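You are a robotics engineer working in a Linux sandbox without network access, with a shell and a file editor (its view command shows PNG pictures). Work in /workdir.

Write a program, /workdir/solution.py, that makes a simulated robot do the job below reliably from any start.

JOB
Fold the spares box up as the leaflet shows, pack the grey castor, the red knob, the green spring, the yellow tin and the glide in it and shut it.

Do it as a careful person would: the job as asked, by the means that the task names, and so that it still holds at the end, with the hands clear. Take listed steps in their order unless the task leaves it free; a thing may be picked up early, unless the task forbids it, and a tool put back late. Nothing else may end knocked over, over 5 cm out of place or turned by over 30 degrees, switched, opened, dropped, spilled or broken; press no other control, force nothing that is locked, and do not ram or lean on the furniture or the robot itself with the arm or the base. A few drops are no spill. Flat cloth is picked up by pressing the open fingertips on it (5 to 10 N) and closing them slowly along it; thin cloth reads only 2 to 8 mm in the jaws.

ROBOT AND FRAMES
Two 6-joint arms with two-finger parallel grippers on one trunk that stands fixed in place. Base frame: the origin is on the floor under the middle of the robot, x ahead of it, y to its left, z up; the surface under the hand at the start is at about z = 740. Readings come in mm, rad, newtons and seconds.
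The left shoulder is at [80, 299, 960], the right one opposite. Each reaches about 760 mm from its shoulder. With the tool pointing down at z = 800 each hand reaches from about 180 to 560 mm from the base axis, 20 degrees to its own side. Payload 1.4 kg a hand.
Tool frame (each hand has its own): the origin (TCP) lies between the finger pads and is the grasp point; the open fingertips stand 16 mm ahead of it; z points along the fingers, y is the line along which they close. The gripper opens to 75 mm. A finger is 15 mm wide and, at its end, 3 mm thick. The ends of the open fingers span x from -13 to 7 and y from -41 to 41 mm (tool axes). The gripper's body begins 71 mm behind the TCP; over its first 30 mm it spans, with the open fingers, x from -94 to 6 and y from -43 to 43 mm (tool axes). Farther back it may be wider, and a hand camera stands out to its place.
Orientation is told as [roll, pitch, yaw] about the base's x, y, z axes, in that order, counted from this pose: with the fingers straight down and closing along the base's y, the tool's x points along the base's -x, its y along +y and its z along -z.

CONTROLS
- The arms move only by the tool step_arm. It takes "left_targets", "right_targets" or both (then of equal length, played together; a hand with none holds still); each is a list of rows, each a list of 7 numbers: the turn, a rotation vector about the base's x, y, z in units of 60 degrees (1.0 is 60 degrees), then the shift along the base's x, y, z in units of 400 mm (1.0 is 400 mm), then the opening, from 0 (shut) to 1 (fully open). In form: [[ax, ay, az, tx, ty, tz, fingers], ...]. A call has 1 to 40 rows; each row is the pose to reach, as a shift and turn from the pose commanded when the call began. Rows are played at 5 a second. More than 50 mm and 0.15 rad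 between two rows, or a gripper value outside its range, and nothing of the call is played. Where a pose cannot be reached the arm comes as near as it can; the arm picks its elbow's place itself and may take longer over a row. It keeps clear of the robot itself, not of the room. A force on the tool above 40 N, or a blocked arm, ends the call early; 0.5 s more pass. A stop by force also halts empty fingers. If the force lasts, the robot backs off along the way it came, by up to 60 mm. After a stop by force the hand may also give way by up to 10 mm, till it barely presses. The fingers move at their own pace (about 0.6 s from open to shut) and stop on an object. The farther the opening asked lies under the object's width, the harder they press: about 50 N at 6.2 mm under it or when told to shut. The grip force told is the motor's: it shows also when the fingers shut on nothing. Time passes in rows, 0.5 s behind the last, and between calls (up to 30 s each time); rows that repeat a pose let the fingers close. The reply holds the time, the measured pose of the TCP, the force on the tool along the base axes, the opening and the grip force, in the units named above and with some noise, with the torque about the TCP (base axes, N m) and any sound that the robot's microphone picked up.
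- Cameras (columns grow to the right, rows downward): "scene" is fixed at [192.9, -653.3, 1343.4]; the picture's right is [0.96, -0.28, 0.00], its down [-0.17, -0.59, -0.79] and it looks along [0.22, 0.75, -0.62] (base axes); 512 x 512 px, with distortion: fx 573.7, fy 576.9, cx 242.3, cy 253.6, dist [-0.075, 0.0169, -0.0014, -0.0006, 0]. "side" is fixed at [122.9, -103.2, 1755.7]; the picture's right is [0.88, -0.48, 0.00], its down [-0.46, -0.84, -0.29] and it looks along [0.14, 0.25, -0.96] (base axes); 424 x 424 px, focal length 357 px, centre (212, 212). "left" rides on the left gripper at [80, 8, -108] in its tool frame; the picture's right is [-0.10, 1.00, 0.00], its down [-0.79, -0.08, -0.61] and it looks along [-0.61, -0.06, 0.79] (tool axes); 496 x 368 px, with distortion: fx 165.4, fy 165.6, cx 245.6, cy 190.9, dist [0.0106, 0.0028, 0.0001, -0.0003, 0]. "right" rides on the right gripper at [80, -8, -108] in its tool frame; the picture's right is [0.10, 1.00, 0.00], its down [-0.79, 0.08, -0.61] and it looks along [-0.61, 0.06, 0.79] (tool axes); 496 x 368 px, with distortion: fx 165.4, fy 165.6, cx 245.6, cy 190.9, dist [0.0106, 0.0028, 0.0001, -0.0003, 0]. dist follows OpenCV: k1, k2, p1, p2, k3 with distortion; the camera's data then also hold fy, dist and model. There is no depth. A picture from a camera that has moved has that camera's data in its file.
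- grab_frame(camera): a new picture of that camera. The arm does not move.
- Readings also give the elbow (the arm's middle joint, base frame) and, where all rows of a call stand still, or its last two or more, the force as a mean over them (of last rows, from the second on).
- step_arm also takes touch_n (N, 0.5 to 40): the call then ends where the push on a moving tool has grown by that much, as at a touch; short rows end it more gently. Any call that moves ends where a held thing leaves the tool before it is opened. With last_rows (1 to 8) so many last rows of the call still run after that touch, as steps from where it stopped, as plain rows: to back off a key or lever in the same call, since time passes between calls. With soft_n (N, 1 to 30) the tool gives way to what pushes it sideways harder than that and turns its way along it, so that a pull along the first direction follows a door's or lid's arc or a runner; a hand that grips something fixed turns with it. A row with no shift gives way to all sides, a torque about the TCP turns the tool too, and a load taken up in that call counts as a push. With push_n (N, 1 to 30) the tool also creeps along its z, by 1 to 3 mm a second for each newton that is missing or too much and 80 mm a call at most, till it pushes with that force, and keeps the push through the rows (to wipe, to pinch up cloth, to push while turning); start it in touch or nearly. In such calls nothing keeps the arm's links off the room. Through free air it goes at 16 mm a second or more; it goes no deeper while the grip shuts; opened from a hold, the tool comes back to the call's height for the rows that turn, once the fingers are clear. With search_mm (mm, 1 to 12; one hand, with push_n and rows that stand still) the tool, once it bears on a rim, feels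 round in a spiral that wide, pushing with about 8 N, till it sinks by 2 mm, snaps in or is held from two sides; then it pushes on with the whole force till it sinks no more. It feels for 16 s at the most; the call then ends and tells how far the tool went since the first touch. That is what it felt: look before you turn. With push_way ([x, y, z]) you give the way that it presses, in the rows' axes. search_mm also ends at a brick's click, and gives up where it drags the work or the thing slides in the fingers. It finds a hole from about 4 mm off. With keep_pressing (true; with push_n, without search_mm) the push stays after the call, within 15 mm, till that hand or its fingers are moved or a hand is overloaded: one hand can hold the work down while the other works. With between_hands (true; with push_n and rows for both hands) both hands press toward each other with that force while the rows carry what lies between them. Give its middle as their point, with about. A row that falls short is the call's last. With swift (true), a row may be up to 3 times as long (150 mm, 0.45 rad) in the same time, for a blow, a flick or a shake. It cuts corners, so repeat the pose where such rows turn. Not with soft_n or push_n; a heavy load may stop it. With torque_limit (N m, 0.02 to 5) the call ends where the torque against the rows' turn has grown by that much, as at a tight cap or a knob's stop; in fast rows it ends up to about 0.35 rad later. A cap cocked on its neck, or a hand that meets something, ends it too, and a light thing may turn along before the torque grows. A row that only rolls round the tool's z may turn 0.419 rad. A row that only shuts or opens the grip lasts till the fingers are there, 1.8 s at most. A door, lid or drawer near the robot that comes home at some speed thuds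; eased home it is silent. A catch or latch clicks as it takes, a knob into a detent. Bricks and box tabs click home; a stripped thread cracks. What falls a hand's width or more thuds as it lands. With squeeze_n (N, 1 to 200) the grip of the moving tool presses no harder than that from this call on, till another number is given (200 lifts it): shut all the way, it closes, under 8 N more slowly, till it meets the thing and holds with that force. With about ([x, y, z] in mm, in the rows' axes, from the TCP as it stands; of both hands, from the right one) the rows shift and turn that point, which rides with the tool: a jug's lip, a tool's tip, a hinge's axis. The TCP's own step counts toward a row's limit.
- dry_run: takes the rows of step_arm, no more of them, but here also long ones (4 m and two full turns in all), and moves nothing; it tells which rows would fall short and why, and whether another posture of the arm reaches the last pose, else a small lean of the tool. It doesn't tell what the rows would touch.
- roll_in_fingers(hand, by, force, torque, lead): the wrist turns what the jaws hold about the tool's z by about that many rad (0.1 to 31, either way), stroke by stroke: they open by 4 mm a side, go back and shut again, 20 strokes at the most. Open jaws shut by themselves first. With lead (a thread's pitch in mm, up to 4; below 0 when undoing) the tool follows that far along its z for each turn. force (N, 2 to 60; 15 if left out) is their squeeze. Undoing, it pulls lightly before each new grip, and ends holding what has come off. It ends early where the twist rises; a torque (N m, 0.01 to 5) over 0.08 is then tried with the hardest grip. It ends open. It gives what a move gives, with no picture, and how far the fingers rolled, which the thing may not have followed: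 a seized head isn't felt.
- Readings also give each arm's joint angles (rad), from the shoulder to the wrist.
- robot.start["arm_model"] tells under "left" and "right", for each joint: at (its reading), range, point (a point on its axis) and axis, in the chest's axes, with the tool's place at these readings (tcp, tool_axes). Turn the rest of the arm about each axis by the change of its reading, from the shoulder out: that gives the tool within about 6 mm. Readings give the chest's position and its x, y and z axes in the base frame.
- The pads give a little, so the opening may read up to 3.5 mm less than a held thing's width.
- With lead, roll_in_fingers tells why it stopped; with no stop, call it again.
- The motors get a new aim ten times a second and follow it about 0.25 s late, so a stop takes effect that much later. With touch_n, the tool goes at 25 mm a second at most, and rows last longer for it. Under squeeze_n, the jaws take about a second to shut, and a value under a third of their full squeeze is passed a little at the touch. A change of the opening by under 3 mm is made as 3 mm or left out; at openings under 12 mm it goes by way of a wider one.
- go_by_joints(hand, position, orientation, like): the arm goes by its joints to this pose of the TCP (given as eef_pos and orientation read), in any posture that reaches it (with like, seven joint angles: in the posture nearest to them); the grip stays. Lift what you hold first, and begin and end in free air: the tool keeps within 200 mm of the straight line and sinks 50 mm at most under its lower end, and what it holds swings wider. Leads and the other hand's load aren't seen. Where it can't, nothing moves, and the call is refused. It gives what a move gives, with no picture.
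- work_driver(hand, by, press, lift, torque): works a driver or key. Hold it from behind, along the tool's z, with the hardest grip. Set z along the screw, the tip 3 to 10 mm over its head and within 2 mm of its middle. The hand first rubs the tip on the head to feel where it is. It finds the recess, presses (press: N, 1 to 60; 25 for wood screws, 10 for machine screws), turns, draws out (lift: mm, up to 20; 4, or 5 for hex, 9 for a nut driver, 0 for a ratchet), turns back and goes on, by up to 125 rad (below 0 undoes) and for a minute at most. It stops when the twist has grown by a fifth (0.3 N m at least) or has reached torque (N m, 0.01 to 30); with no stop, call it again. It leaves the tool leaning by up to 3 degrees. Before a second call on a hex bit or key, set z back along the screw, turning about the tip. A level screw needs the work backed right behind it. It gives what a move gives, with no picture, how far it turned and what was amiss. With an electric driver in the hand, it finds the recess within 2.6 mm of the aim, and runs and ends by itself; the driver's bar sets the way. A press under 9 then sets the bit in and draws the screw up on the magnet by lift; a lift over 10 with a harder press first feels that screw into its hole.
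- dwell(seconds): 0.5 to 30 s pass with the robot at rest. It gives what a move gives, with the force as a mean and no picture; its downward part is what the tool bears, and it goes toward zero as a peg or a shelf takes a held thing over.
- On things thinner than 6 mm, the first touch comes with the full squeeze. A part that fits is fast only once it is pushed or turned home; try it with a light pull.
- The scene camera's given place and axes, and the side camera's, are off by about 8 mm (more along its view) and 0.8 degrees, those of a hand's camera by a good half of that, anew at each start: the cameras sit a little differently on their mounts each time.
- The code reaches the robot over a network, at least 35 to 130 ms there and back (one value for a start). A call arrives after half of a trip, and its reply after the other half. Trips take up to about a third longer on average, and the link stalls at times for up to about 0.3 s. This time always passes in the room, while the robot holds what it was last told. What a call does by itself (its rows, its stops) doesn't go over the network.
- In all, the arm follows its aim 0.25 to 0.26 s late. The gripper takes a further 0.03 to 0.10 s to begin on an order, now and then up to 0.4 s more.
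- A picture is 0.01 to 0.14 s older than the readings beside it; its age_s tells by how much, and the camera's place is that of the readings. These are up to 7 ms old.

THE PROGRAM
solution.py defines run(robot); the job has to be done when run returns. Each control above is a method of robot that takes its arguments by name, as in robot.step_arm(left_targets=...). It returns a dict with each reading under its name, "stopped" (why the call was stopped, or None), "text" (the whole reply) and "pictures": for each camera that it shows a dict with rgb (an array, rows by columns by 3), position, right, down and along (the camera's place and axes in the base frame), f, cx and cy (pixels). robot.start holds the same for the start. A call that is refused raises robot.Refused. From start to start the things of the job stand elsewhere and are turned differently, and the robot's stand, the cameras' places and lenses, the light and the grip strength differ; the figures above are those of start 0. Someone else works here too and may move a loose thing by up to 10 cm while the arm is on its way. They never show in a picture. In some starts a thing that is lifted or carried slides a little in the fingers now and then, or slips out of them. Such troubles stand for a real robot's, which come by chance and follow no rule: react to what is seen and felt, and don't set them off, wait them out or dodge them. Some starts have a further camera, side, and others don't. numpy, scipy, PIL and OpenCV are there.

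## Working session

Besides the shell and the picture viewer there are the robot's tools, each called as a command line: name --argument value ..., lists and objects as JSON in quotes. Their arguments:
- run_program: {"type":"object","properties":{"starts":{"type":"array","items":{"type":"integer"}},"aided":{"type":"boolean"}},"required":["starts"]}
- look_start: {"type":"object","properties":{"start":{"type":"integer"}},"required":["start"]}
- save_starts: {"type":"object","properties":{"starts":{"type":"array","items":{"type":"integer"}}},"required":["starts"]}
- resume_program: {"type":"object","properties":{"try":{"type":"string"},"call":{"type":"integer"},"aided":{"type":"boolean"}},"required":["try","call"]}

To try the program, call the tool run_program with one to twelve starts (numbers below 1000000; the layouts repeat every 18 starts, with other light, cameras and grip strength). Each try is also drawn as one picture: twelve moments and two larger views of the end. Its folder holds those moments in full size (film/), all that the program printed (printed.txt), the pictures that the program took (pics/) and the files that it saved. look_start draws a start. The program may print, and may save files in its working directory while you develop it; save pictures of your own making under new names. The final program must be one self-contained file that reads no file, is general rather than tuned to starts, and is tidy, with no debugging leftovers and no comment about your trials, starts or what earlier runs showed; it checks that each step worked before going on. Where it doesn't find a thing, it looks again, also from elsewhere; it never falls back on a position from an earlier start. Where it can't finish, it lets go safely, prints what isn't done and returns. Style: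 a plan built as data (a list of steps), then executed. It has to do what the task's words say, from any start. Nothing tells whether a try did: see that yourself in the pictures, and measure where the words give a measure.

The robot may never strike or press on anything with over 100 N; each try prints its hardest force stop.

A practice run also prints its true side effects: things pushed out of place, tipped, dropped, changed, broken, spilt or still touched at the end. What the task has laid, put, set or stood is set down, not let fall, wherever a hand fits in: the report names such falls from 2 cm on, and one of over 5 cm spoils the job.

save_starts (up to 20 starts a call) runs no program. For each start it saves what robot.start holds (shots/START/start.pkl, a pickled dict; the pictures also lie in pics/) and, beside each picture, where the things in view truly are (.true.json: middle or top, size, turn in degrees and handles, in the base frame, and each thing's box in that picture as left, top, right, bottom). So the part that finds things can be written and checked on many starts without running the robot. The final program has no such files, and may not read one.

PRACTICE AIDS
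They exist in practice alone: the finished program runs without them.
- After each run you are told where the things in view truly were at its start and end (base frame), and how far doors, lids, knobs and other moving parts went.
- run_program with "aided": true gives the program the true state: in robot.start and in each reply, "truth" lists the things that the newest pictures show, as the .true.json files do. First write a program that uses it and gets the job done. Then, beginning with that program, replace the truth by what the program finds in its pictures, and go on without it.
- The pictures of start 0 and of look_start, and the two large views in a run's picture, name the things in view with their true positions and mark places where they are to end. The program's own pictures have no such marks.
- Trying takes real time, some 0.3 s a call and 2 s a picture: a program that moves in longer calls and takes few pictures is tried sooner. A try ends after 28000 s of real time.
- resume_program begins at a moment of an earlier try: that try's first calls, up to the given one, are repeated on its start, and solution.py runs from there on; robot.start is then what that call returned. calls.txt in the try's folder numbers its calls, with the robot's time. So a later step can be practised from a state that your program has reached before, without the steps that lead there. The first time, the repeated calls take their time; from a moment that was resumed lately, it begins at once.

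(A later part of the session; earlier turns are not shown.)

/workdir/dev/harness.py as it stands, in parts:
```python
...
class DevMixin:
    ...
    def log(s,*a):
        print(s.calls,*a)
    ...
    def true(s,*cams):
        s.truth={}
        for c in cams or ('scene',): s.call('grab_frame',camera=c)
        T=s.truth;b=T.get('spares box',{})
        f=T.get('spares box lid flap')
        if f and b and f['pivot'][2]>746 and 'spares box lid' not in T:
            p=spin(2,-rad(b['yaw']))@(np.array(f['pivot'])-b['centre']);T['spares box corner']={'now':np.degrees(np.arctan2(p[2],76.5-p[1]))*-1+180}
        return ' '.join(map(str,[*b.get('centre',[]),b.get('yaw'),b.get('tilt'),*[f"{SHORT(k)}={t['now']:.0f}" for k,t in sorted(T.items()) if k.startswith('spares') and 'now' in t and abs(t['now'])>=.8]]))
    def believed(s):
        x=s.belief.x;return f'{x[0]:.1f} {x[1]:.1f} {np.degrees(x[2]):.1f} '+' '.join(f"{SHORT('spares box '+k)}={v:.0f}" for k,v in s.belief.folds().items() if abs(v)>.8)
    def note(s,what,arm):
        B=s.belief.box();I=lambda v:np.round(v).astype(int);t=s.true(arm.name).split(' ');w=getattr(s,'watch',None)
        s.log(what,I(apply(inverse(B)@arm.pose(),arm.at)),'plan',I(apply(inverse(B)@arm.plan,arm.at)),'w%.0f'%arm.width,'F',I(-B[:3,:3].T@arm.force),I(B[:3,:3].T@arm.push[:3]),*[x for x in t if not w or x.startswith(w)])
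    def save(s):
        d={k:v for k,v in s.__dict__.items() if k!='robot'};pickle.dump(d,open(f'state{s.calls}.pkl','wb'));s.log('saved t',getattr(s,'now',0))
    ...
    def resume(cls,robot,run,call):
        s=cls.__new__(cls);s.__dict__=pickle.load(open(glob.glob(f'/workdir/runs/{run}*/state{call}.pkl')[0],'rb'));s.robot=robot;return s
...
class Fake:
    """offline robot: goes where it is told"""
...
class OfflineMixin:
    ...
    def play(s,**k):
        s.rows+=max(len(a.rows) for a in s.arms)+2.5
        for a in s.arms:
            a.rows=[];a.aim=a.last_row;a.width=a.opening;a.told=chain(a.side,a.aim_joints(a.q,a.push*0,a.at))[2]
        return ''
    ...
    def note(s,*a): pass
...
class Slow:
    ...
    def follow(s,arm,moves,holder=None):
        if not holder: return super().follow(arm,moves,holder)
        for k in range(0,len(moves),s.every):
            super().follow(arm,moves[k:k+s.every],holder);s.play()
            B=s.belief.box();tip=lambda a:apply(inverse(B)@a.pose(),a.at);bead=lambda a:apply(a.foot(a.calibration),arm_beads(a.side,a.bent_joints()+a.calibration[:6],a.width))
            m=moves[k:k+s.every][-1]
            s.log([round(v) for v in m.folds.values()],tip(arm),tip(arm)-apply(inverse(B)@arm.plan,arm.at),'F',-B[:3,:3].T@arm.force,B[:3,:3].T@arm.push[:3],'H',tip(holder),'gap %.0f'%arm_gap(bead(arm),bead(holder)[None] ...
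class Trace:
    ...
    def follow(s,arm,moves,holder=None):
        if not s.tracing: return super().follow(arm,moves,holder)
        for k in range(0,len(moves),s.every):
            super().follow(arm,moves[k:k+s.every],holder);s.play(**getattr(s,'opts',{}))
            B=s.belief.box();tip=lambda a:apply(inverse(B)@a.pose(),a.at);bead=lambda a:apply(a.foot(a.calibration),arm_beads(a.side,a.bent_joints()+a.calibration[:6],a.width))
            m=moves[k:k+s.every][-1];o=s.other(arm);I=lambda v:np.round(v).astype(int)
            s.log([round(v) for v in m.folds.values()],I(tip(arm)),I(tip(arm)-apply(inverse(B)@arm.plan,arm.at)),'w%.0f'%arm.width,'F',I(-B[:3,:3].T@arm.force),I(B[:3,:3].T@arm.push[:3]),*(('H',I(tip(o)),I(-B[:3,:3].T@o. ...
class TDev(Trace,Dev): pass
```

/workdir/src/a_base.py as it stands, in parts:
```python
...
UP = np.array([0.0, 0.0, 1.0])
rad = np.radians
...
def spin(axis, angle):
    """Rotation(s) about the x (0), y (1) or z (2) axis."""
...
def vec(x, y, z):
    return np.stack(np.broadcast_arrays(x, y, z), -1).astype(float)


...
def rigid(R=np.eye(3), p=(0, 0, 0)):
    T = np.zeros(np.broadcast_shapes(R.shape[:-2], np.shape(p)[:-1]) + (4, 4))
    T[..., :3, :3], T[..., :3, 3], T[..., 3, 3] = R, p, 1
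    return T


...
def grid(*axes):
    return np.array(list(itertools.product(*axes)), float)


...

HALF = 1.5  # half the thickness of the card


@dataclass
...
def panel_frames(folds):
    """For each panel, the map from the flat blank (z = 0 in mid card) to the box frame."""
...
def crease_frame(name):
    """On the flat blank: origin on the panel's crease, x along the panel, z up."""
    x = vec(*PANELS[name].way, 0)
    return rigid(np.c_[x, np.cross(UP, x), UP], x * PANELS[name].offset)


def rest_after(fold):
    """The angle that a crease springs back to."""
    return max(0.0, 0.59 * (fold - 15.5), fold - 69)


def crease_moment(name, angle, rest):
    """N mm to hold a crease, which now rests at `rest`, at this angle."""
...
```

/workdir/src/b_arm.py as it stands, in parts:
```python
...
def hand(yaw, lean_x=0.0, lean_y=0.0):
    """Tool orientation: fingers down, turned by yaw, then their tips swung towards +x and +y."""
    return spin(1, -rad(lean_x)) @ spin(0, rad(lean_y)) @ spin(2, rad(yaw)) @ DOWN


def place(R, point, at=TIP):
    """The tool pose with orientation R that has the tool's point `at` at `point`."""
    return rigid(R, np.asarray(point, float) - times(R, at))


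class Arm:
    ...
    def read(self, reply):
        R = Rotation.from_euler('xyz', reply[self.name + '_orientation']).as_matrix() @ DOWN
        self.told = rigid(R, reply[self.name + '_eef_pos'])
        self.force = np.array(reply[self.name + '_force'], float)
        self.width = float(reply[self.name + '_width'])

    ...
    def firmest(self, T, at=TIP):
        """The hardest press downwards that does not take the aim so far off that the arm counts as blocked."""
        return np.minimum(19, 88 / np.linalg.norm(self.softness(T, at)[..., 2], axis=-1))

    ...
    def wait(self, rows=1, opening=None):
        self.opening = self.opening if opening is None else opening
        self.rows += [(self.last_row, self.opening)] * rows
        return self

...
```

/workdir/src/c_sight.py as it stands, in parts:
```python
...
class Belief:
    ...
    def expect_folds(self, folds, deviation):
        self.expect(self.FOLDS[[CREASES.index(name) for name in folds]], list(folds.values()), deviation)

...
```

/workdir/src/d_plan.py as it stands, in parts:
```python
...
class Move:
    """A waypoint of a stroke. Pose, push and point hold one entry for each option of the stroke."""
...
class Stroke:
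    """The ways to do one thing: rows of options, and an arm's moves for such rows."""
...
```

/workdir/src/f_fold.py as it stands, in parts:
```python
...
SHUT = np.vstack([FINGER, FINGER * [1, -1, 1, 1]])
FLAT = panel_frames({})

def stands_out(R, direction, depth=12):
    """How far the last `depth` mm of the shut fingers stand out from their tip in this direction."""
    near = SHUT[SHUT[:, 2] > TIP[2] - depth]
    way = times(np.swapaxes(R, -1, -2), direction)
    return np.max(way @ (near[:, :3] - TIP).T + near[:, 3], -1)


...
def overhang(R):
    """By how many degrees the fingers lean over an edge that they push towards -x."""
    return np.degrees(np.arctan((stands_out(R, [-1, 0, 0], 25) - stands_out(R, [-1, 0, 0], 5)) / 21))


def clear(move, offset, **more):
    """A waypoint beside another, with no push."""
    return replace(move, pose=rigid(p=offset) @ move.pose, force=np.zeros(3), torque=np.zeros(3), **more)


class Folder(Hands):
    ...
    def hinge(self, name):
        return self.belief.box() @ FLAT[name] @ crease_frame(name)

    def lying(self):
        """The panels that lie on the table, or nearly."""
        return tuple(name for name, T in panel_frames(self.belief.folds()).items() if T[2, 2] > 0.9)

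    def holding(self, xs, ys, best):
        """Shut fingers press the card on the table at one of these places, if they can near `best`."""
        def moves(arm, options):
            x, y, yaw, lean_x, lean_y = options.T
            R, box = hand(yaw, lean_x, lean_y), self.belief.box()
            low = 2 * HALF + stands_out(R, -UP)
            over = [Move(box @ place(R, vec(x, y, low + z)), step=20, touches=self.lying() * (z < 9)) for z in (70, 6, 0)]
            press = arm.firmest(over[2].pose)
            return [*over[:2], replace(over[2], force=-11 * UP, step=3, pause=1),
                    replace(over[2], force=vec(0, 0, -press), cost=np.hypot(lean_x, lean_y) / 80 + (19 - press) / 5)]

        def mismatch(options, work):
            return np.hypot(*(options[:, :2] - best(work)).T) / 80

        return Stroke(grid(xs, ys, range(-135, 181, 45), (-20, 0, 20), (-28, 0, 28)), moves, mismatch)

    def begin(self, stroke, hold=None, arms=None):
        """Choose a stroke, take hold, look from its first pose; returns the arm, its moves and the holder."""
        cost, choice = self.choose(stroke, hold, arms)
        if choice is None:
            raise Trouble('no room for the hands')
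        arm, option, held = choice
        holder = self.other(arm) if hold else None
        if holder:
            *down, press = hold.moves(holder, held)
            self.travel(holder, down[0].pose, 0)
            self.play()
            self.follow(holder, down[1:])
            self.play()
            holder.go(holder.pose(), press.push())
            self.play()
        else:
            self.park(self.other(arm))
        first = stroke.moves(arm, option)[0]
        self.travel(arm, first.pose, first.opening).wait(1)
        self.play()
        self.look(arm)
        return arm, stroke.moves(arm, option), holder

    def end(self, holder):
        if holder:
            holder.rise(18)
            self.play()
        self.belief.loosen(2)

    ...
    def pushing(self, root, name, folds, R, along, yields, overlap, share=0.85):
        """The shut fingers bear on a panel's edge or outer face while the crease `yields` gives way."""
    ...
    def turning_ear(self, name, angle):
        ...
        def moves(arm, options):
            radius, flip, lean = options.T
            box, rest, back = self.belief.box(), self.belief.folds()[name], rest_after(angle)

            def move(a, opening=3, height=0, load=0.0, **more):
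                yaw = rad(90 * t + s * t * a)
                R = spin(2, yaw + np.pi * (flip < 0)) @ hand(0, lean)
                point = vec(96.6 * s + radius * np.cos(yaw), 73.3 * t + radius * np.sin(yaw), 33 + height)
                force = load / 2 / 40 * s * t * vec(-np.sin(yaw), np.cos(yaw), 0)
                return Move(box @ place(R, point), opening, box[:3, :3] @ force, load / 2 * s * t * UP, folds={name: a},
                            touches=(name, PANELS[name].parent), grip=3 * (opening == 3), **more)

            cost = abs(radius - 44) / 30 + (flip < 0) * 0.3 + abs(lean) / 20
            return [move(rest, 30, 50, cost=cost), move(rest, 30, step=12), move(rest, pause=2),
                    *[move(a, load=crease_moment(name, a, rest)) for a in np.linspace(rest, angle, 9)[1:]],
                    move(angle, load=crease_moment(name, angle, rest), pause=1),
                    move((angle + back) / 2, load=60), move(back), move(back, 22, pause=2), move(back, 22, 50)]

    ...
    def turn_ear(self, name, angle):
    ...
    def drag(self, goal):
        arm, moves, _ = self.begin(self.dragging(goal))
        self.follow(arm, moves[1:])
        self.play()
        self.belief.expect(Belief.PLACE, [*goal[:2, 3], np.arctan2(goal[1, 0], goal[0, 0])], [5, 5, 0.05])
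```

```bash
cd /workdir; cat src/g_lid.py dev/harness.py solution.py; cat tmp/map.py; cat tmp/end.py tmp/mont.py
```

```text
from f_fold import *


class Lidder(Folder):
    def lifting_lid(self):
        """The flap is pinched from above and led up, so that the lid no longer lies on the table."""
        def moves(arm, options):
            along, flip, lean = options.T
            folds, box = self.belief.folds(), self.belief.box()

            def move(back, lid, flap, opening=3, height=0, up=0, **more):
                bent = {'back': back, 'lid': lid, 'flap': flap}
                F = box @ panel_frames(folds | bent)['flap'] @ crease_frame('flap') @ rigid(spin(1, np.pi / 2))
                pose = F @ place(spin(0, rad(lean)) @ hand(90 * flip), vec(0, along, 20 + height))
                return Move(pose, opening, up * F[:3, 2], folds=bent, touches=('flap',), grip=3 * (opening == 3), **more)

            flap, cost = folds['flap'], abs(along) / 100 + abs(lean) / 30
            return [move(0, 0, flap, 34, 55, cost=cost), move(0, 0, flap, 34, step=12), move(0, 0, flap, pause=3),
                    move(0, 15, flap - 12, up=2), move(20, 17, flap - 24, up=2), move(42, 18, flap - 32, up=2, pause=2),
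                    move(16, 2, flap), move(16, 2, flap, 34, pause=2), move(16, 2, flap, 34, 55)]

        return Stroke(grid((-40, 0, 40), (-1, 1), range(-24, 25, 12)), moves)

    def tray_hold(self):
        return self.holding((-50, -25, 0, 25, 50), (-35, -10, 15), lambda work: (0, 15))

    def lift_lid(self):
        arm, moves, holder = self.begin(self.lifting_lid(), self.tray_hold())
        self.follow(arm, moves[1:], holder)
        self.play()
        self.end(holder)
        self.belief.expect_folds({'back': 16, 'lid': 2}, 4)

    def lid_move(self, R, along, back, lid, share=1.0):
        move = self.pushing('back', 'lid', {'back': back, 'lid': lid}, R, along, 'back' if back < 89 else 'lid', 28, share)
        return replace(move, touches=('lid', 'flap'), step=20)

    def swinging_lid(self, angles):
        def moves(arm, options):
            along, R = options.T[0], hand(*options.T[1:])
            folds, away = self.belief.folds(), self.hinge('back')[:3, 0]
            first = self.lid_move(R, along, folds['back'], folds['lid'])
            cost = abs(along) / 150 + np.hypot(*options.T[2:]) / 80
            return [clear(first, 14 * away + 65 * UP, cost=cost), clear(first, 14 * away, step=15), replace(first, step=5),
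                    *[self.lid_move(R, along, *a) for a in angles]]

        options = grid((-40, 0, 40), range(-90, 91, 30), (-36, -24, -12, 0), (-20, 0, 20))
        return Stroke(options[overhang(hand(*options.T[1:])) < 12], moves)

    def raise_back(self):
        folds = self.belief.folds()
        up = [(a, 16) for a in np.linspace(folds['back'] + 10, 90, 7)] + [(90, 26)]
        arm, moves, holder = self.begin(self.swinging_lid(up + [(70, 15), (42, 5)]), self.tray_hold())
        self.follow(arm, moves[1:-2], holder)
        self.play()
        self.note('back up', arm)
        last = moves[-1]
        self.follow(arm, [moves[-2], clear(last, 0 * UP), clear(last, 20 * self.hinge('back')[:3, 0] + 50 * UP)], holder)
        self.play()
        self.end(holder)
        self.belief.expect_folds({'back': 44, 'lid': 6}, 5)
import sys; sys.path.insert(0,'/workdir/src')
import pickle,glob,time,os
from g_lid import *
np.set_printoptions(precision=1,suppress=True,linewidth=160)
def draw(lens,frames,scale=2):
    im=cv2.resize(np.clip(lens.image[...,::-1],0,255).astype('u1'),None,fx=scale,fy=scale,interpolation=cv2.INTER_CUBIC)
    P=edge_points(frames);P=P[P[:,2]>20];P=P[cast(frames,P/P[:,2:])>P[:,2]-1]
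    for u in lens.pixels(P): cv2.circle(im,tuple(np.clip(np.round((u+.5)*scale-.5),-9999,9999).astype(int)),1,(255,0,0),-1)
    return im
SHORT=lambda k:k[11:].replace('left ','L').replace('right ','R').replace(' wall','').replace('lid ','').replace('front ear','fe').replace('back ear','be')
class DevMixin:
    calls=0;truth={};verbose=True
    def log(s,*a):
        print(s.calls,*a)
    def call(s,control,**kw):
        r=getattr(s.robot,control)(**kw);s.calls+=1
        if 'truth' in r and control=='grab_frame': s.truth=dict(s.truth,**{t['name']:t for t in r['truth']})
        if control!='grab_frame':
            extra=[l for l in r['text'].split('\n') if l and not l.startswith(('time_s','left_','right_','chest','left joints allow','right joints allow','stops so far'))]
            if extra or r['stopped']: s.log('!!',r['stopped'],extra)
            s.now=r['time_s']
        return r
    def look(s,arm):
        lens=super().look(arm);V=inverse(lens.pose)@s.belief.box()
        cv2.imwrite(f'v{s.calls:03d}.jpg',draw(lens,{k:V@T for k,T in panel_frames(s.belief.folds()).items()}))
        return lens
    def choose(s,*a,**k):
        t=time.time();c,ch=super().choose(*a,**k)
        if s.verbose: s.log('choose',round(c,2),ch and (ch[0].name,ch[1],ch[2]),f'{time.time()-t:.1f}s')
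        return c,ch
    def true(s,*cams):
        s.truth={}
        for c in cams or ('scene',): s.call('grab_frame',camera=c)
        T=s.truth;b=T.get('spares box',{})
        f=T.get('spares box lid flap')
        if f and b and f['pivot'][2]>746 and 'spares box lid' not in T:
            p=spin(2,-rad(b['yaw']))@(np.array(f['pivot'])-b['centre']);T['spares box corner']={'now':np.degrees(np.arctan2(p[2],76.5-p[1]))*-1+180}
        return ' '.join(map(str,[*b.get('centre',[]),b.get('yaw'),b.get('tilt'),*[f"{SHORT(k)}={t['now']:.0f}" for k,t in sorted(T.items()) if k.startswith('spares') and 'now' in t and abs(t['now'])>=.8]]))
    def believed(s):
        x=s.belief.x;return f'{x[0]:.1f} {x[1]:.1f} {np.degrees(x[2]):.1f} '+' '.join(f"{SHORT('spares box '+k)}={v:.0f}" for k,v in s.belief.folds().items() if abs(v)>.8)
    def note(s,what,arm):
        B=s.belief.box();I=lambda v:np.round(v).astype(int);t=s.true(arm.name).split(' ');w=getattr(s,'watch',None)
        s.log(what,I(apply(inverse(B)@arm.pose(),arm.at)),'plan',I(apply(inverse(B)@arm.plan,arm.at)),'w%.0f'%arm.width,'F',I(-B[:3,:3].T@arm.force),I(B[:3,:3].T@arm.push[:3]),*[x for x in t if not w or x.startswith(w)])
    def save(s):
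        d={k:v for k,v in s.__dict__.items() if k!='robot'};pickle.dump(d,open(f'state{s.calls}.pkl','wb'));s.log('saved t',getattr(s,'now',0))
    @classmethod
    def resume(cls,robot,run,call):
        s=cls.__new__(cls);s.__dict__=pickle.load(open(glob.glob(f'/workdir/runs/{run}*/state{call}.pkl')[0],'rb'));s.robot=robot;return s
    def boot(s):
        b=[t for t in s.robot.start['truth'] if t['name']=='spares box'][0]
        s.belief.expect([0,1,2],[*b['centre'][:2],rad(b['yaw'])],[3,3,.01]);c=s.belief.x[:2].copy()
        for dx,dy,z,yaw,lx,ly in [(-30,170,880,0,0,0),(-80,190,840,-50,0,-15),(-60,200,820,10,20,0)]:
            for a in s.arms: a.go(place(hand(yaw*a.side,lx,ly*a.side),[c[0]+dx,c[1]+dy*a.side,z]),step=40).wait(2)
            s.play()
            for a in s.arms: s.look(a)
        for a in s.arms: a.go(a.home,step=40)
        s.play()
class Dev(DevMixin,Lidder): pass
class Fake:
    """offline robot: goes where it is told"""
    class Refused(Exception): pass
    def __init__(s):
        s.start={}
        for n,side in (('left',1),('right',-1)):
            s.start.update({n+'_orientation':[0,0,0],n+'_eef_pos':[300,320*side,946],n+'_force':[0,0,0],n+'_width':75})
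class OfflineMixin:
    rows=0
    def play(s,**k):
        s.rows+=max(len(a.rows) for a in s.arms)+2.5
        for a in s.arms:
            a.rows=[];a.aim=a.last_row;a.width=a.opening;a.told=chain(a.side,a.aim_joints(a.q,a.push*0,a.at))[2]
        return ''
    def look(s,arm): s.rows+=10
    def note(s,*a): pass
    def drive(s,arm,holder,path,angles,lead=0): s.follow(arm,path[::12]+path[-1:],holder);s.play();return angles[-1]
class Slow:
    """plays each move of a stroke in a call of its own and prints what is felt"""
    every=2;watch=None
    def follow(s,arm,moves,holder=None):
        if not holder: return super().follow(arm,moves,holder)
        for k in range(0,len(moves),s.every):
            super().follow(arm,moves[k:k+s.every],holder);s.play()
            B=s.belief.box();tip=lambda a:apply(inverse(B)@a.pose(),a.at);bead=lambda a:apply(a.foot(a.calibration),arm_beads(a.side,a.bent_joints()+a.calibration[:6],a.width))
            m=moves[k:k+s.every][-1]
            s.log([round(v) for v in m.folds.values()],tip(arm),tip(arm)-apply(inverse(B)@arm.plan,arm.at),'F',-B[:3,:3].T@arm.force,B[:3,:3].T@arm.push[:3],'H',tip(holder),'gap %.0f'%arm_gap(bead(arm),bead(holder)[None])[0],s.true('scene').split(' ',5)[-1])
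class Trace:
    """plays a few moves at a time and prints both hands"""
    every=1;tracing=False;cam='scene'
    def follow(s,arm,moves,holder=None):
        if not s.tracing: return super().follow(arm,moves,holder)
        for k in range(0,len(moves),s.every):
            super().follow(arm,moves[k:k+s.every],holder);s.play(**getattr(s,'opts',{}))
            B=s.belief.box();tip=lambda a:apply(inverse(B)@a.pose(),a.at);bead=lambda a:apply(a.foot(a.calibration),arm_beads(a.side,a.bent_joints()+a.calibration[:6],a.width))
            m=moves[k:k+s.every][-1];o=s.other(arm);I=lambda v:np.round(v).astype(int)
            s.log([round(v) for v in m.folds.values()],I(tip(arm)),I(tip(arm)-apply(inverse(B)@arm.plan,arm.at)),'w%.0f'%arm.width,'F',I(-B[:3,:3].T@arm.force),I(B[:3,:3].T@arm.push[:3]),*(('H',I(tip(o)),I(-B[:3,:3].T@o.force),'g%.0f'%arm_gap(bead(arm),bead(o)[None])[0]) if o.push.any() else ()),s.true(s.cam if s.cam else arm.name).replace('.0',''))
class TDev(Trace,Dev): pass
import sys; sys.path.insert(0,'/workdir/dev')
from harness import *
def run(robot):
    J=TDev.resume(robot,'044',440)
    folds = J.belief.folds()
    up = [(a, 16) for a in np.linspace(folds['back'] + 10, 90, 7)] + [(90, 26)]
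    arm, moves, holder = J.begin(J.swinging_lid(up + [(70, 15), (42, 5)]), J.tray_hold());J.log(J.believed());J.save()
    J.tracing=True;J.cam=None
    J.follow(arm, moves[1:-2], holder)
import sys; sys.path.insert(0,'/workdir/dev')
from harness import *
class O(OfflineMixin,Dev): verbose=False
J=O(Fake());R={}
ears={n:86 for n in CREASES if 'ear' in n}
def S(**k): J.belief.expect_folds({n:0 for n in CREASES}|{a.replace('_',' '):b for a,b in k.items()},1)
def earhold(): return J.holding((-50, 0, 50), (-165, -105, -40, 0, 40, 105, 165), lambda work: (0, 0))
for yaw in (0,-15,15):
 for x in range(340,481,20):
  for y in (-170,-120,-70,-20,30):
    J.belief.x[:3]=[x,y,rad(yaw)];c={}
    for n,o in (('left side','right side'),('right side','left side')):
        J.belief.expect_folds({k:0 for k in CREASES}|{o:90,o[:-4]+'front ear':-22,o[:-4]+'back ear':-22},1)
        c['c '+n]=J.choose(J.cracking(n))[0];J.belief.expect_folds({n:14},1);c['f '+n]=J.choose(J.folding_over(n,152),J.holding_for(n))[0]
    J.belief.expect_folds({'left side':90,'right side':90}|{k:-22 for k in ears},1)
    c['c inner']=J.choose(J.cracking('inner'))[0]
    for n in ears: c[n]=J.choose(J.turning_ear(n,162),earhold())[0]
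    J.belief.expect_folds(ears|{'top':8},1)
    c['roll']=J.choose(J.rolling_front(),J.holding((-50, -25, 0, 25, 50), (15, 35, 55), lambda work: (0, 0)))[0]
    J.belief.expect_folds({'front':90,'top':82,'inner':98},1)
    for n in ('left wing','right wing','flap'):
        c['c '+n]=J.choose(J.cracking(n))[0];J.belief.expect_folds({n:14},1);c['f '+n]=J.choose(J.folding_over(n,168),J.holding_for(n))[0];J.belief.expect_folds({n:95},1)
    R[x,y,yaw]=c;pickle.dump(R,open('/workdir/tmp/map.pkl','wb'))
import cv2,glob,numpy as np,sys
r=sorted(glob.glob(f'/workdir/runs/{sys.argv[1]}*'))[-1]
im=cv2.imread(r+'/film.png')[600:,640:]
fs=sorted(glob.glob(r+'/film/*'));k=[int(i) for i in sys.argv[2].split(',')] if len(sys.argv)>2 else [-1]
def crop(f):
    a=cv2.imread(f);a=((a/255.)**.7*255).astype('u1');return cv2.resize(a[110:350,200:440],(400,400),interpolation=cv2.INTER_CUBIC)
cv2.imwrite('/workdir/tmp/a.png',np.hstack([crop(fs[i]) for i in k]+[((im[:,40:610]/255.)**.7*255).astype('u1')]))
import sys,cv2,glob,numpy as np
# mont.py run cam idx,idx.. [x0,y0,x1,y1] [scale] [cols]
run=sorted(glob.glob(f'/workdir/runs/{sys.argv[1]}*'))[-1];fs=sorted(glob.glob(f'{run}/pics/*_{sys.argv[2]}.png'),key=lambda f:int(f.split('/')[-1].split('_')[0]))
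print(len(fs))
idx=[int(i) for i in sys.argv[3].split(',')] if sys.argv[3]!='all' else range(len(fs))
c=[int(i) for i in sys.argv[4].split(',')] if len(sys.argv)>4 and sys.argv[4]!='-' else [0,0,999,999]
s=float(sys.argv[5]) if len(sys.argv)>5 else 1;n=int(sys.argv[6]) if len(sys.argv)>6 else 3
ims=[]
for i in idx:
    im=cv2.resize(cv2.imread(fs[i])[c[1]:c[3],c[0]:c[2]],None,fx=s,fy=s,interpolation=cv2.INTER_CUBIC if s>1 else cv2.INTER_AREA)
    im=((im/255.)**.8*255).astype('u1')
    cv2.putText(im,f"{i}:"+fs[i].split('/')[-1][:-4],(5,15),0,.5,(0,255,0),1);ims.append(im)
while len(ims)%n: ims.append(ims[0]*0)
cv2.imwrite('/workdir/tmp/a.png',np.vstack([np.hstack(ims[k:k+n]) for k in range(0,len(ims),n)]))
```

View /workdir/tmp/leaf.png

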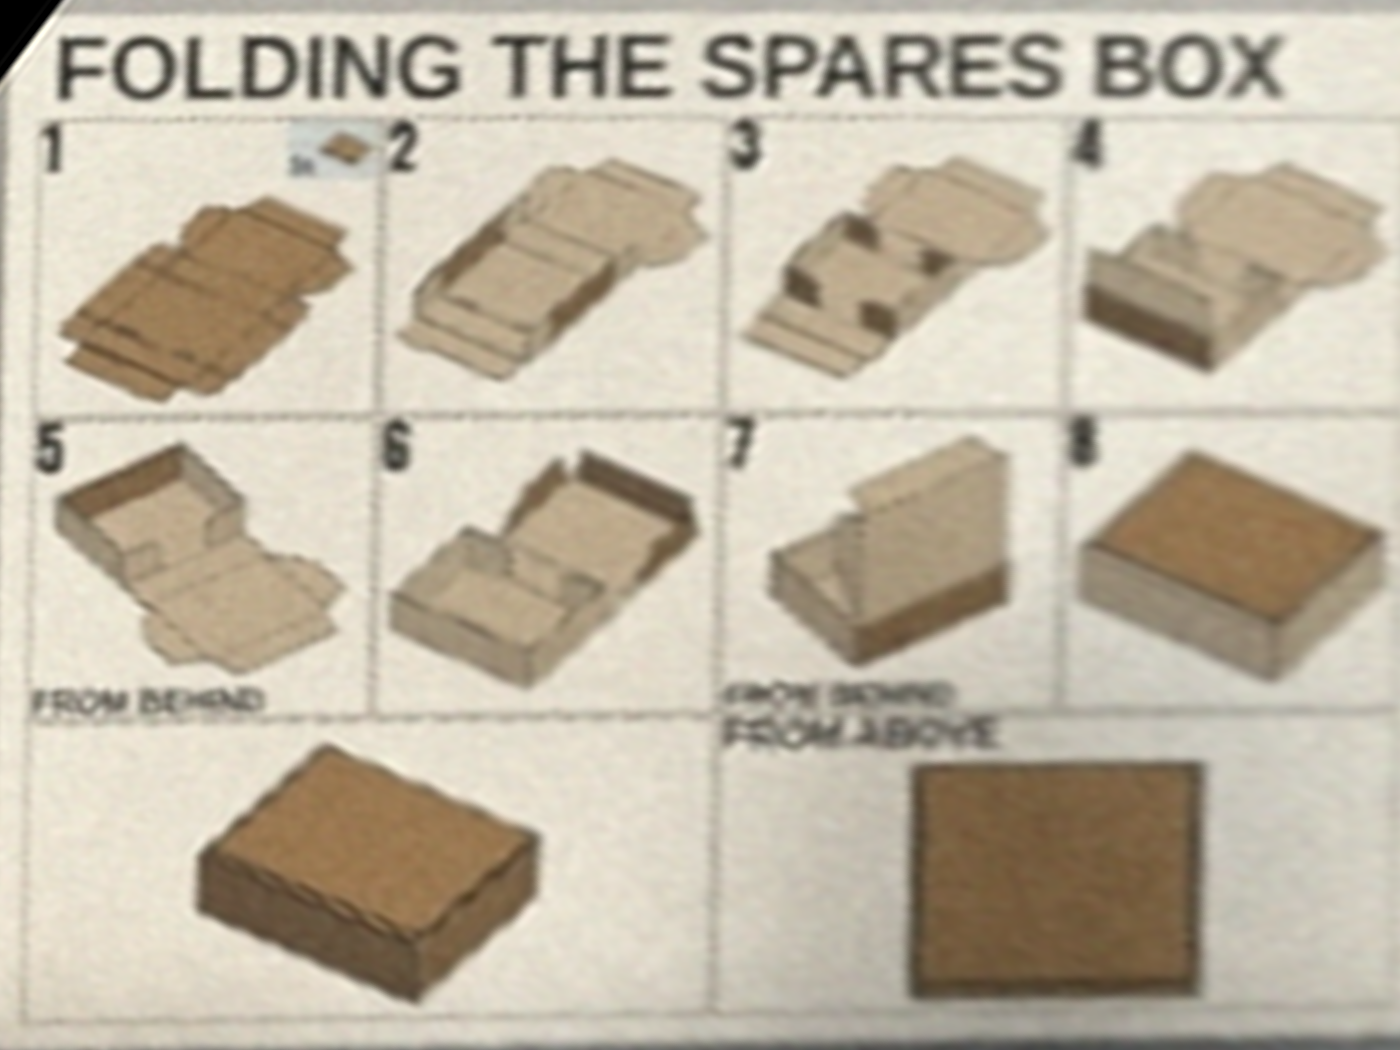

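View /workdir/start0/pics/000_scene.png

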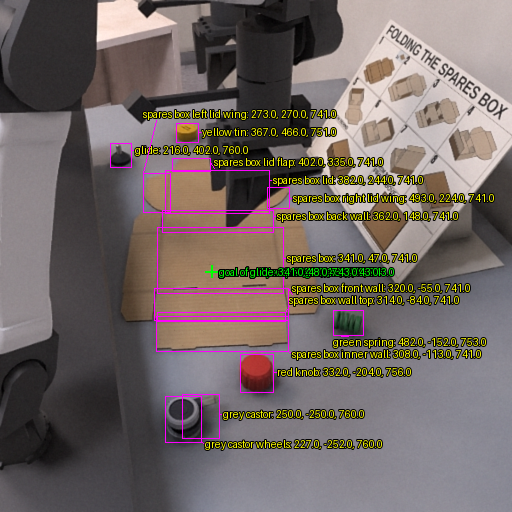

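```bash
cd /workdir; python -c "
import pickle,numpy as np
R=pickle.load(open('tmp/map.pkl','rb'));print(len(R));print(list(next(iter(R.values())).keys()))
for yaw in (0,-15,15):
  print('yaw',yaw)
  for x in range(340,481,20):
    s=''
    for y in (-170,-120,-70,-20,30):
        c=R.get((x,y,yaw))
        if c:
            k=max(c,key=c.get);s+=f'{c[k]:5.1f} {k.replace(\"left \",\"L\").replace(\"right \",\"R\")[:10]:10s} {np.minimum(9,list(c.values())).sum():3.0f}|'
    print(x,s)
print({k:round(float(v),1) for k,v in R[420,-70,0].items()})
print({k:round(float(v),1) for k,v in R[420,-20,0].items()})
"; python -c "
import json;d=json.load(open('/workdir/shots/4/'+[f for f in __import__('os').listdir('/workdir/shots/4') if f.endswith('true.json')][0]))
for t in d['things']: print(t)
" 2>&1 | cut -c1-420; ls shots/4 shots/4/pics
```

```text
120
['c left side', 'f left side', 'c right side', 'f right side', 'c inner', 'right back ear', 'right front ear', 'left back ear', 'left front ear', 'roll', 'c left wing', 'f left wing', 'c right wing', 'f right wing', 'c flap', 'f flap']
yaw 0
340   inf c Lside     61|  inf c Lside     59|  inf c Lside     63|  inf c Lside     63|  inf c Lside     65|
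360   inf c Lside     52|  inf c Lside     58|  inf c Lside     56|  inf c Lside     57|  inf c Lside     58|
380   inf Rback ear   34|  inf Rback ear   32|  inf Lfront ear  34|  inf Lback ear   40|  inf Lback ear   38|
400   inf Rback ear   31|  inf Rback ear   30|  inf Rback ear   37|  inf Lfront ear  30|  inf Lback ear   32|
420   inf Rback ear   31|  inf Rback ear   29|  inf Rback ear   35|  inf Lfront ear  31|  inf Rfront ear  40|
440   inf Rback ear   34|  inf Rback ear   32|  inf Rback ear   38|  inf Rback ear   43|  inf Rfront ear  44|
460   inf Rback ear   41|  inf Rback ear   39|  inf Rback ear   50|  inf c Rside     62|  inf c Rside     61|
480   inf c Rside     64|  inf c Rside     66|  inf c Rside     72|  inf c Rside     73|  inf c Rside     76|
yaw -15
340   inf f Lside     50|  inf f Lside     49|  inf f Lside     41|  inf f Lside     45|  inf c Lside     46|
360   inf f Lside     44|  inf f Lside     48|  inf f Lside     49|  inf Lback ear   38|  inf Lfront ear  33|
380   inf Rback ear   41|  inf Rback ear   52|  inf Rback ear   39|  inf Lback ear   32|  4.5 f Rwing     27|
400   inf Rback ear   48|  inf Rback ear   56|  inf Rback ear   51|  inf Rback ear   43|  5.1 f Rwing     26|
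420   inf Rback ear   54|  inf Rback ear   57|  inf Rback ear   52|  inf Rback ear   46|  inf Rback ear   47|
440   inf Rback ear   57|  inf Rback ear   59|  inf Rback ear   53|  inf Rback ear   53|  inf Rback ear   50|
460   inf Rback ear   59|  inf Rback ear   60|  inf Rback ear   54|  inf Rback ear   50|  inf Rback ear   60|
480   inf Rback ear   67|  inf Rback ear   65|  inf Rback ear   64|  inf Rback ear   67|  inf c Rside     70|
yaw 15
340   inf f Lside     68|  inf c Lside     73|  inf c Lside     72|  inf c Lside     67|  inf f Lside     67|
360   inf Rback ear   56|  inf Rback ear   54|  inf Rback ear   52|  inf Lback ear   46|  inf Lback ear   54|
380   inf Rback ear   47|  inf Rback ear   45|  inf Rback ear   44|  inf c Lwing     38|  inf Lfront ear  46|
400   inf Rback ear   38|  inf Rback ear   37|  inf Rback ear   36|  inf f Lwing     30|  inf Rfront ear  44|
420   inf Rback ear   37|  inf Rback ear   36|  inf Rback ear   37|  inf Rfront ear  36|  inf Rfront ear  43|
440   inf Rback ear   37|  inf c Rside     39|  inf Rback ear   38|  inf Rfront ear  31|  inf Rfront ear  41|
460   inf c Rside     46|  inf c Rside     50|  inf c Rside     45|  inf Rback ear   39|  inf Rfront ear  40|
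480   inf c Rside     53|  inf c Rside     52|  inf c Rside     51|  inf c Rside     48|  inf Rback ear   50|
{'c left side': 0.5, 'f left side': 1.2, 'c right side': 0.3, 'f right side': 2.9, 'c inner': 0.2, 'right back ear': inf, 'right front ear': 1.8, 'left back ear': 2.9, 'left front ear': inf, 'roll': 1.4, 'c left wing': 0.4, 'f left wing': 1.5, 'c right wing': 0.1, 'f right wing': 2.6, 'c flap': 0.4, 'f flap': 1.5}
{'c left side': 0.8, 'f left side': 1.5, 'c right side': 0.8, 'f right side': 2.8, 'c inner': 0.4, 'right back ear': 1.6, 'right front ear': 1.3, 'left back ear': 3.6, 'left front ear': inf, 'roll': 1.3, 'c left wing': 0.2, 'f left wing': 1.5, 'c right wing': 0.0, 'f right wing': 3.2, 'c flap': 0.4, 'f flap': 2.3}
Traceback (most recent call last):
  File "<string>", line 2, in <module>
    import json;d=json.load(open('/workdir/shots/4/'+[f for f in __import__('os').listdir('/workdir/shots/4') if f.endswith('true.json')][0]))
                                                     ~~~~~~~~~~~~~~~~~~~~~~~~~~~~~~~~~~~~~~~~~~~~~~~~~~~~~~~~~~~~~~~~~~~~~~~~~~~~~~~~~~~~^^^
IndexError: list index out of range
shots/4:
pics
start.pkl

shots/4/pics:
000_left.json
000_left.png
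000_left.true.json
000_right.json
000_right.png
000_right.true.json
000_scene.json
000_scene.png
000_scene.true.json
000_side.json
000_side.png
000_side.true.json
```

```bash
cd /workdir; python - <<'E'
import re
s=open('src/f_fold.py').read()
old=s[s.index("    def holding(self, xs, ys, best):"):s.index("    def begin(self")]
new='''    def holding(self, xs, ys, best, on_wall=False, leans=(-28, 0, 28)):
        """Shut fingers press the card down at one of these places, if they can near `best`."""
        touches = ('front', 'top', 'inner', 'flap', 'left front ear', 'right front ear') if on_wall else self.lying()

        def moves(arm, options):
            x, y, yaw, lean_x, lean_y = options.T
            R, box = hand(yaw, lean_x, lean_y), self.belief.box()
            low = 2 * HALF + WALL * on_wall + stands_out(R, -UP)
            over = [Move(box @ place(R, vec(x, y, low + z)), step=20, touches=touches * (z < 9)) for z in (70, 6, 0)]
            press = arm.firmest(over[2].pose)
            return [*over[:2], replace(over[2], force=-11 * UP, step=3, pause=1),
                    replace(over[2], force=vec(0, 0, -press), cost=np.hypot(lean_x, lean_y) / 80 + (19 - press) / 5)]

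        def mismatch(options, work):
            return np.hypot(*(options[:, :2] - best(work)).T) / 80

        return Stroke(grid(xs, ys, range(-135, 181, 45), (-20, 0, 20), leans), moves, mismatch)

'''
s=s.replace(old,new)
s=s.replace("move(angle, load=crease_moment(name, angle, rest), pause=1),","move(angle, load=crease_moment(name, angle, rest), pause=12),")
open('src/f_fold.py','w').write(s)
s=open('src/a_base.py').read()
s=s.replace("HALF = 1.5  # half the thickness of the card\n","HALF = 1.5   # half the thickness of the card\nWALL = 53.0  # from the crease at a wall's foot to the one at its top\n")
open('src/a_base.py','w').write(s)
E
cat > src/g_lid.py <<'E'
from f_fold import *


class Lidder(Folder):
    def lifting_lid(self):
        """A wing is pinched and led up, so that the lid no longer lies on the table."""
        def moves(arm, options):
            s, along, flip, lean = options.T
            folds, box = self.belief.folds(), self.belief.box()

            def move(back, lid, opening=3, height=0, up=0, **more):
                bent = {'back': back, 'lid': lid}
                frames = panel_frames(folds | bent)
                wings = np.array([frames[name] @ crease_frame(name) for name in WINGS])
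                F = box @ wings[(s > 0) * 1] @ rigid(spin(1, np.pi / 2))
                pose = F @ place(spin(0, rad(s * lean)) @ hand(90 * flip), vec(0, s * along, 26 + height))
                return Move(pose, opening, up * (box @ frames['lid'])[:3, 2], folds=bent, touches=WINGS,
                            grip=3 * (opening == 3), **more)

            rest = rest_after(52)
            return [move(0, 0, 34, 50, cost=abs(lean + 30) / 40), move(0, 0, 34, step=12), move(0, 0, pause=3),
                    move(14, 8, up=2), move(33, 11, up=2.5), move(52, 12, up=2.5, pause=8),
                    move(rest, 1), move(rest, 1, 30, pause=2), move(rest, 1, 30, 50)]

        return Stroke(grid((-1, 1), (200, 215, 230), (-1, 1), (-40, -30, -20, -10)), moves)

    def tray_hold(self):
        return self.holding((-50, -25, 0, 25, 50), (-35, -10, 15), lambda work: (0, 15))

    def lift_lid(self):
        arm, moves, holder = self.begin(self.lifting_lid(), self.tray_hold())
        self.follow(arm, moves[1:-3], holder)
        self.play()
        self.note('lifted', arm)
        self.follow(arm, moves[-3:], holder)
        self.play()
        self.end(holder)
        self.belief.expect_folds({'back': rest_after(52), 'lid': 1}, 5)

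    def swinging_lid(self, last):
        """Shut fingers push the lid from behind until the back wall stands and the lid's crease is at `last`."""
        folds = self.belief.folds()
        start, upright = np.array([folds['back'], folds['lid']]), np.array([90, min(last, 36 + 0.5 * folds['lid'])])
        path = [*np.linspace(start, upright, 8), *np.linspace(upright, (90, last), int((last - upright[1]) / 9) + 2)[1:]]

        def moves(arm, options):
            along, R = options.T[0], hand(*options.T[1:])
            away = self.hinge('back')[:3, 0]
            pushes = [replace(self.pushing('back', 'lid', {'back': back, 'lid': lid}, R, along, 'back' if back < 89 else 'lid', 28, 1),
                              touches=('lid', 'flap'), step=20) for back, lid in path]
            cost = abs(along) / 150 + abs(options.T[3]) / 80 + (overhang(R) + 25) ** 2 / 2000
            return [clear(pushes[0], 16 * away + 65 * UP, cost=cost), clear(pushes[0], 16 * away, step=15),
                    replace(pushes[0], step=5), *pushes[1:]]

        options = grid((-40, 0, 40), range(-90, 91, 30), (-42, -30, -18), (-20, 0, 20))
        return Stroke(options[overhang(hand(*options.T[1:])) < 5], moves)

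    def raise_back(self):
        arm, moves, holder = self.begin(self.swinging_lid(36), self.tray_hold())
        self.follow(arm, moves[1:], holder)
        arm.wait(8)
        self.play()
        self.note('back up', arm)
        self.follow(arm, [replace(move, force=move.force * u) for move, u in zip(moves[-3:4:-1], (0.6, 0.3, 0.1, 0, 0))], holder)
        arm.go(rigid(p=20 * self.hinge('back')[:3, 0] + 60 * UP) @ arm.plan)
        self.play()
        self.end(holder)
        self.belief.expect_folds({'back': 46, 'lid': 12}, 6)

    def shut_lid(self):
        guide = self.holding((-40, 0, 40), (-67,), lambda work: (0, -67), on_wall=True, leans=(32, 42))
        arm, moves, holder = self.begin(self.swinging_lid(81), guide)
        self.follow(arm, moves[1:], holder)
        self.play()
        self.note('tucked', arm)
        return arm, moves, holder
E
sed -i "s/^FLAT = panel_frames({})/FLAT = panel_frames({})\nWINGS = ('left wing', 'right wing')/" src/f_fold.py
cat > solution.py <<'E'
import sys; sys.path.insert(0,'/workdir/dev')
from harness import *
def run(robot):
    J=TDev.resume(robot,'043',430);J.log(J.believed());J.log(J.true())
    J.turn_ear('right back ear',162);J.log(J.true('right','left','scene'));J.save()
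    J.lift_lid();J.log(J.true('right','left','scene'));J.save()
    J.raise_back();J.log(J.true('right','left','scene'));J.save()
    J.shut_lid();J.log(J.true('right','left','scene'));J.save()
E
cat > tmp/off3.py <<'E'
import sys; sys.path.insert(0,'/workdir/dev')
from harness import *
class O(OfflineMixin,Dev): pass
J=O.resume(Fake(),'043',430);J.log(J.believed())
J.turn_ear('right back ear',162);J.lift_lid();J.raise_back();J.shut_lid()
E
python tmp/off3.py
```

```text
430 422.4 -39.1 -5.2 front=90 top=80 inner=100 flap=103 Rside=90 Rbe=93 Rfe=87 Rwing=102 Lside=92 Lbe=94 Lfe=93 Lwing=97
430 choose inf None 0.0sTraceback (most recent call last):
  File "/workdir/tmp/off3.py", line 5, in <module>
    J.turn_ear('right back ear',162);J.lift_lid();J.raise_back();J.shut_lid()
    ~~~~~~~~~~^^^^^^^^^^^^^^^^^^^^^^
  File "/workdir/src/f_fold.py", line 252, in turn_ear
    arm, moves, holder = self.begin(self.turning_ear(name, angle), hold)
                         ~~~~~~~~~~^^^^^^^^^^^^^^^^^^^^^^^^^^^^^^^^^^^^^
  File "/workdir/src/f_fold.py", line 71, in begin
    raise Trouble('no room for the hands')
a_base.Trouble: no room for the hands
```

```bash
cd /workdir; cat > tmp/off3.py <<'E'
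import sys; sys.path.insert(0,'/workdir/dev')
from harness import *
class O(OfflineMixin,Dev): pass
J=O.resume(Fake(),'043',430);J.belief.expect_folds({'right back ear':70},5)
J.drag(rigid(spin(2,rad(-2)),[398,-45,740]))
J.turn_ear('right back ear',162);J.lift_lid();J.raise_back();J.shut_lid()
E
python tmp/off3.py;  sed -i "s/^    J.turn_ear/    J.belief.expect_folds({'right back ear':70},5);J.drag(rigid(spin(2,rad(-2)),[398,-45,740]))\n    J.turn_ear/" solution.py
```

```text
430 choose 0.0 ('right', array([ 0.,  0., -1.,  0.]), None) 0.1s
430 choose 1.99 ('left', array([44., -1.,  0.]), array([   0., -105.,  -45.,    0.,    0.])) 1.0s
430 choose 0.94 ('left', array([ -1., 200.,   1., -40.]), array([ 0., 15., 45.,  0., 28.])) 0.3s
430 choose 2.12 ('left', array([  0., -30., -30.,   0.]), array([-25., -10.,   0.,   0.,  28.])) 0.3s
430 choose 1.19 ('left', array([  0., -60., -42.,   0.]), array([  0., -67.,   0.,   0.,  42.])) 0.3s
```

resume_program --try "043_start4" --call 430 --aided true

```text
start 4: the program crashed; ended at 679 s after 24 calls; force stops 0; side effects: spares pack is still touched; spares pack left dust is still touched; picture: runs/046_start4/film.png
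truly, at the start (base frame, mm): spares box middle [380.0, -38.0, 741.0], turned 2.0 degrees; grey castor middle [300.0, -300.0, 760.0], turned -85.0 degrees; spares box inside top [380.0, -37.0, 743.0], turned 2.0 degrees; red knob middle [263.0, -222.0, 756.0], turned -17.0 degrees; green spring middle [606.0, -134.0, 753.0], turned 162.0 degrees; yellow tin middle [490.0, 369.0, 751.0], turned 37.0 degrees; glide middle [667.0, 225.0, 760.0], turned 63.0 degrees; spares box wall top middle [386.0, -171.0, 741.0], turned to -0.0 degrees (shut 90.0, open 0.0); spares box front wall middle [384.0, -142.0, 741.0], turned to -0.0 degrees (shut 90.0, open 0.0); spares box inner wall middle [387.0, -201.0, 741.0], turned to -0.0 degrees (shut 90.0, open 0.0); spares box left front ear middle [262.0, -146.0, 741.0], turned to -0.0 degrees (shut 90.0, open 0.0); grey castor wheels middle [277.0, -302.0, 760.0], turned to -0.0 degrees (shut 0.0, open 360.0); spares box right front ear middle [507.0, -136.0, 741.0], turned to -0.0 degrees (shut 90.0, open 0.0); spares box left side middle [257.0, -43.0, 741.0], turned to 0.0 degrees (shut 90.0, open 0.0); spares box left lid wing middle [260.0, 162.0, 741.0], turned to 0.0 degrees (shut 90.0, open 0.0); spares box lid middle [373.0, 163.0, 741.0], turned to 0.0 degrees (shut 90.0, open 0.0)
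truly, at the end (base frame, mm): spares box middle [415.0, -52.0, 741.0], turned 4.0 degrees; grey castor middle [300.0, -300.0, 760.0], turned -85.0 degrees; spares box inside top [415.0, -50.0, 743.0], turned 4.0 degrees; red knob middle [263.0, -222.0, 756.0], turned -17.0 degrees; green spring middle [606.0, -134.0, 753.0], turned 162.0 degrees; yellow tin middle [490.0, 369.0, 751.0], turned 37.0 degrees; glide middle [667.0, 225.0, 760.0], turned 63.0 degrees; spares box left lid wing middle [313.0, 94.0, 838.0], turned to 92.9 degrees (shut 90.0, open 0.0); spares box left back ear middle [342.0, 18.0, 768.0], turned to 86.9 degrees (shut 90.0, open 0.0); spares box left side middle [318.0, -59.0, 768.0], turned to 89.9 degrees (shut 90.0, open 0.0); spares box back wall middle [407.0, 48.0, 754.0], turned to 27.7 degrees (shut 90.0, open 0.0); spares box inner wall middle [420.0, -122.0, 769.0], turned to 97.5 degrees (shut 90.0, open 0.0); spares box lid flap middle [401.0, 138.0, 889.0], turned to 101.2 degrees (shut 90.0, open 0.0); spares box front wall middle [420.0, -129.0, 768.0], turned to 89.5 degrees (shut 90.0, open 0.0); spares box right back ear middle [476.0, 26.0, 767.0], turned to 89.8 degrees (shut 90.0, open 0.0); spares box wall top middle [420.0, -125.0, 795.0], turned to 81.6 degrees (shut 90.0, open 0.0)
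truly, parts that move: spares box wall top turns from 90 (shut) to 0 (open) degrees: -0 at the start, -0 to 81.6 on the way, 81.6 at the end; spares box front wall turns from 90 (shut) to 0 (open) degrees: -0 at the start, -0 to 89.5 on the way, 89.5 at the end; spares box inner wall turns from 90 (shut) to 0 (open) degrees: -0 at the start, -0 to 97.5 on the way, 97.5 at the end; spares box left front ear turns from 90 (shut) to 0 (open) degrees: -0 at the start, -0 to 89.6 on the way, 89.6 at the end; grey castor wheels turns from 0 (shut) to 360 (open) degrees: -0 at the start, -0 to -0 on the way, -0 at the end; spares box right front ear turns from 90 (shut) to 0 (open) degrees: -0 at the start, -0 to -0 on the way, -0 at the end; spares box left side turns from 90 (shut) to 0 (open) degrees: 0 at the start, 0 to 90 on the way, 89.9 at the end; spares box left lid wing turns from 90 (shut) to 0 (open) degrees: 0 at the start, 0 to 92.9 on the way, 92.9 at the end
430 422.4 -39.1 -5.2 front=90 top=80 inner=100 flap=103 Rside=90 Rbe=93 Rfe=87 Rwing=102 Lside=92 Lbe=94 Lfe=93 Lwing=97
431 422.0 -38.0 742.0 -5.0 0 Lbe=87 Lwing=91 Lside=90 flap=101 Rbe=70 Rwing=102 Rside=89
431 choose 0.0 ('right', array([ 0.,  0., -1.,  0.]), None) 0.1s
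435 choose 1.99 ('left', array([44., -1.,  0.]), array([   0., -105.,  -45.,    0.,    0.])) 1.0s
442 turned [88 29 33] plan [83 31 33] w2 F [-4  3  0] [ 2 -1  0]
447 415.0 -52.0 742.0 5.0 0 front=90 inner=98 Lbe=87 Lfe=90 Lside=90 Rbe=90 Rside=91 wall top=82
447 saved t 653.5
447 choose 0.91 ('left', array([ -1., 200.,   1., -40.]), array([ 0., 15., 45.,  0., 28.])) 0.4s
454 !! None ['left hand out of reach, approached as far as the arm can: row 19 (row 19: the arm would meet the other arm; short by 11.0 mm and 0.07 rad)']
Traceback (most recent call last):
  File "solution.py", line 7, in run
    J.lift_lid();J.log(J.true('right','left','scene'));J.save()
    ~~~~~~~~~~^^
  File "/workdir/src/g_lid.py", line 33, in lift_lid
    self.play()
    ~~~~~~~~~^^
  File "/workdir/src/d_plan.py", line 91, in play
    raise Trouble(f'a move was cut short: {reply["stopped"] or "out of reach"}')
a_base.Trouble: a move was cut short: out of reach
```

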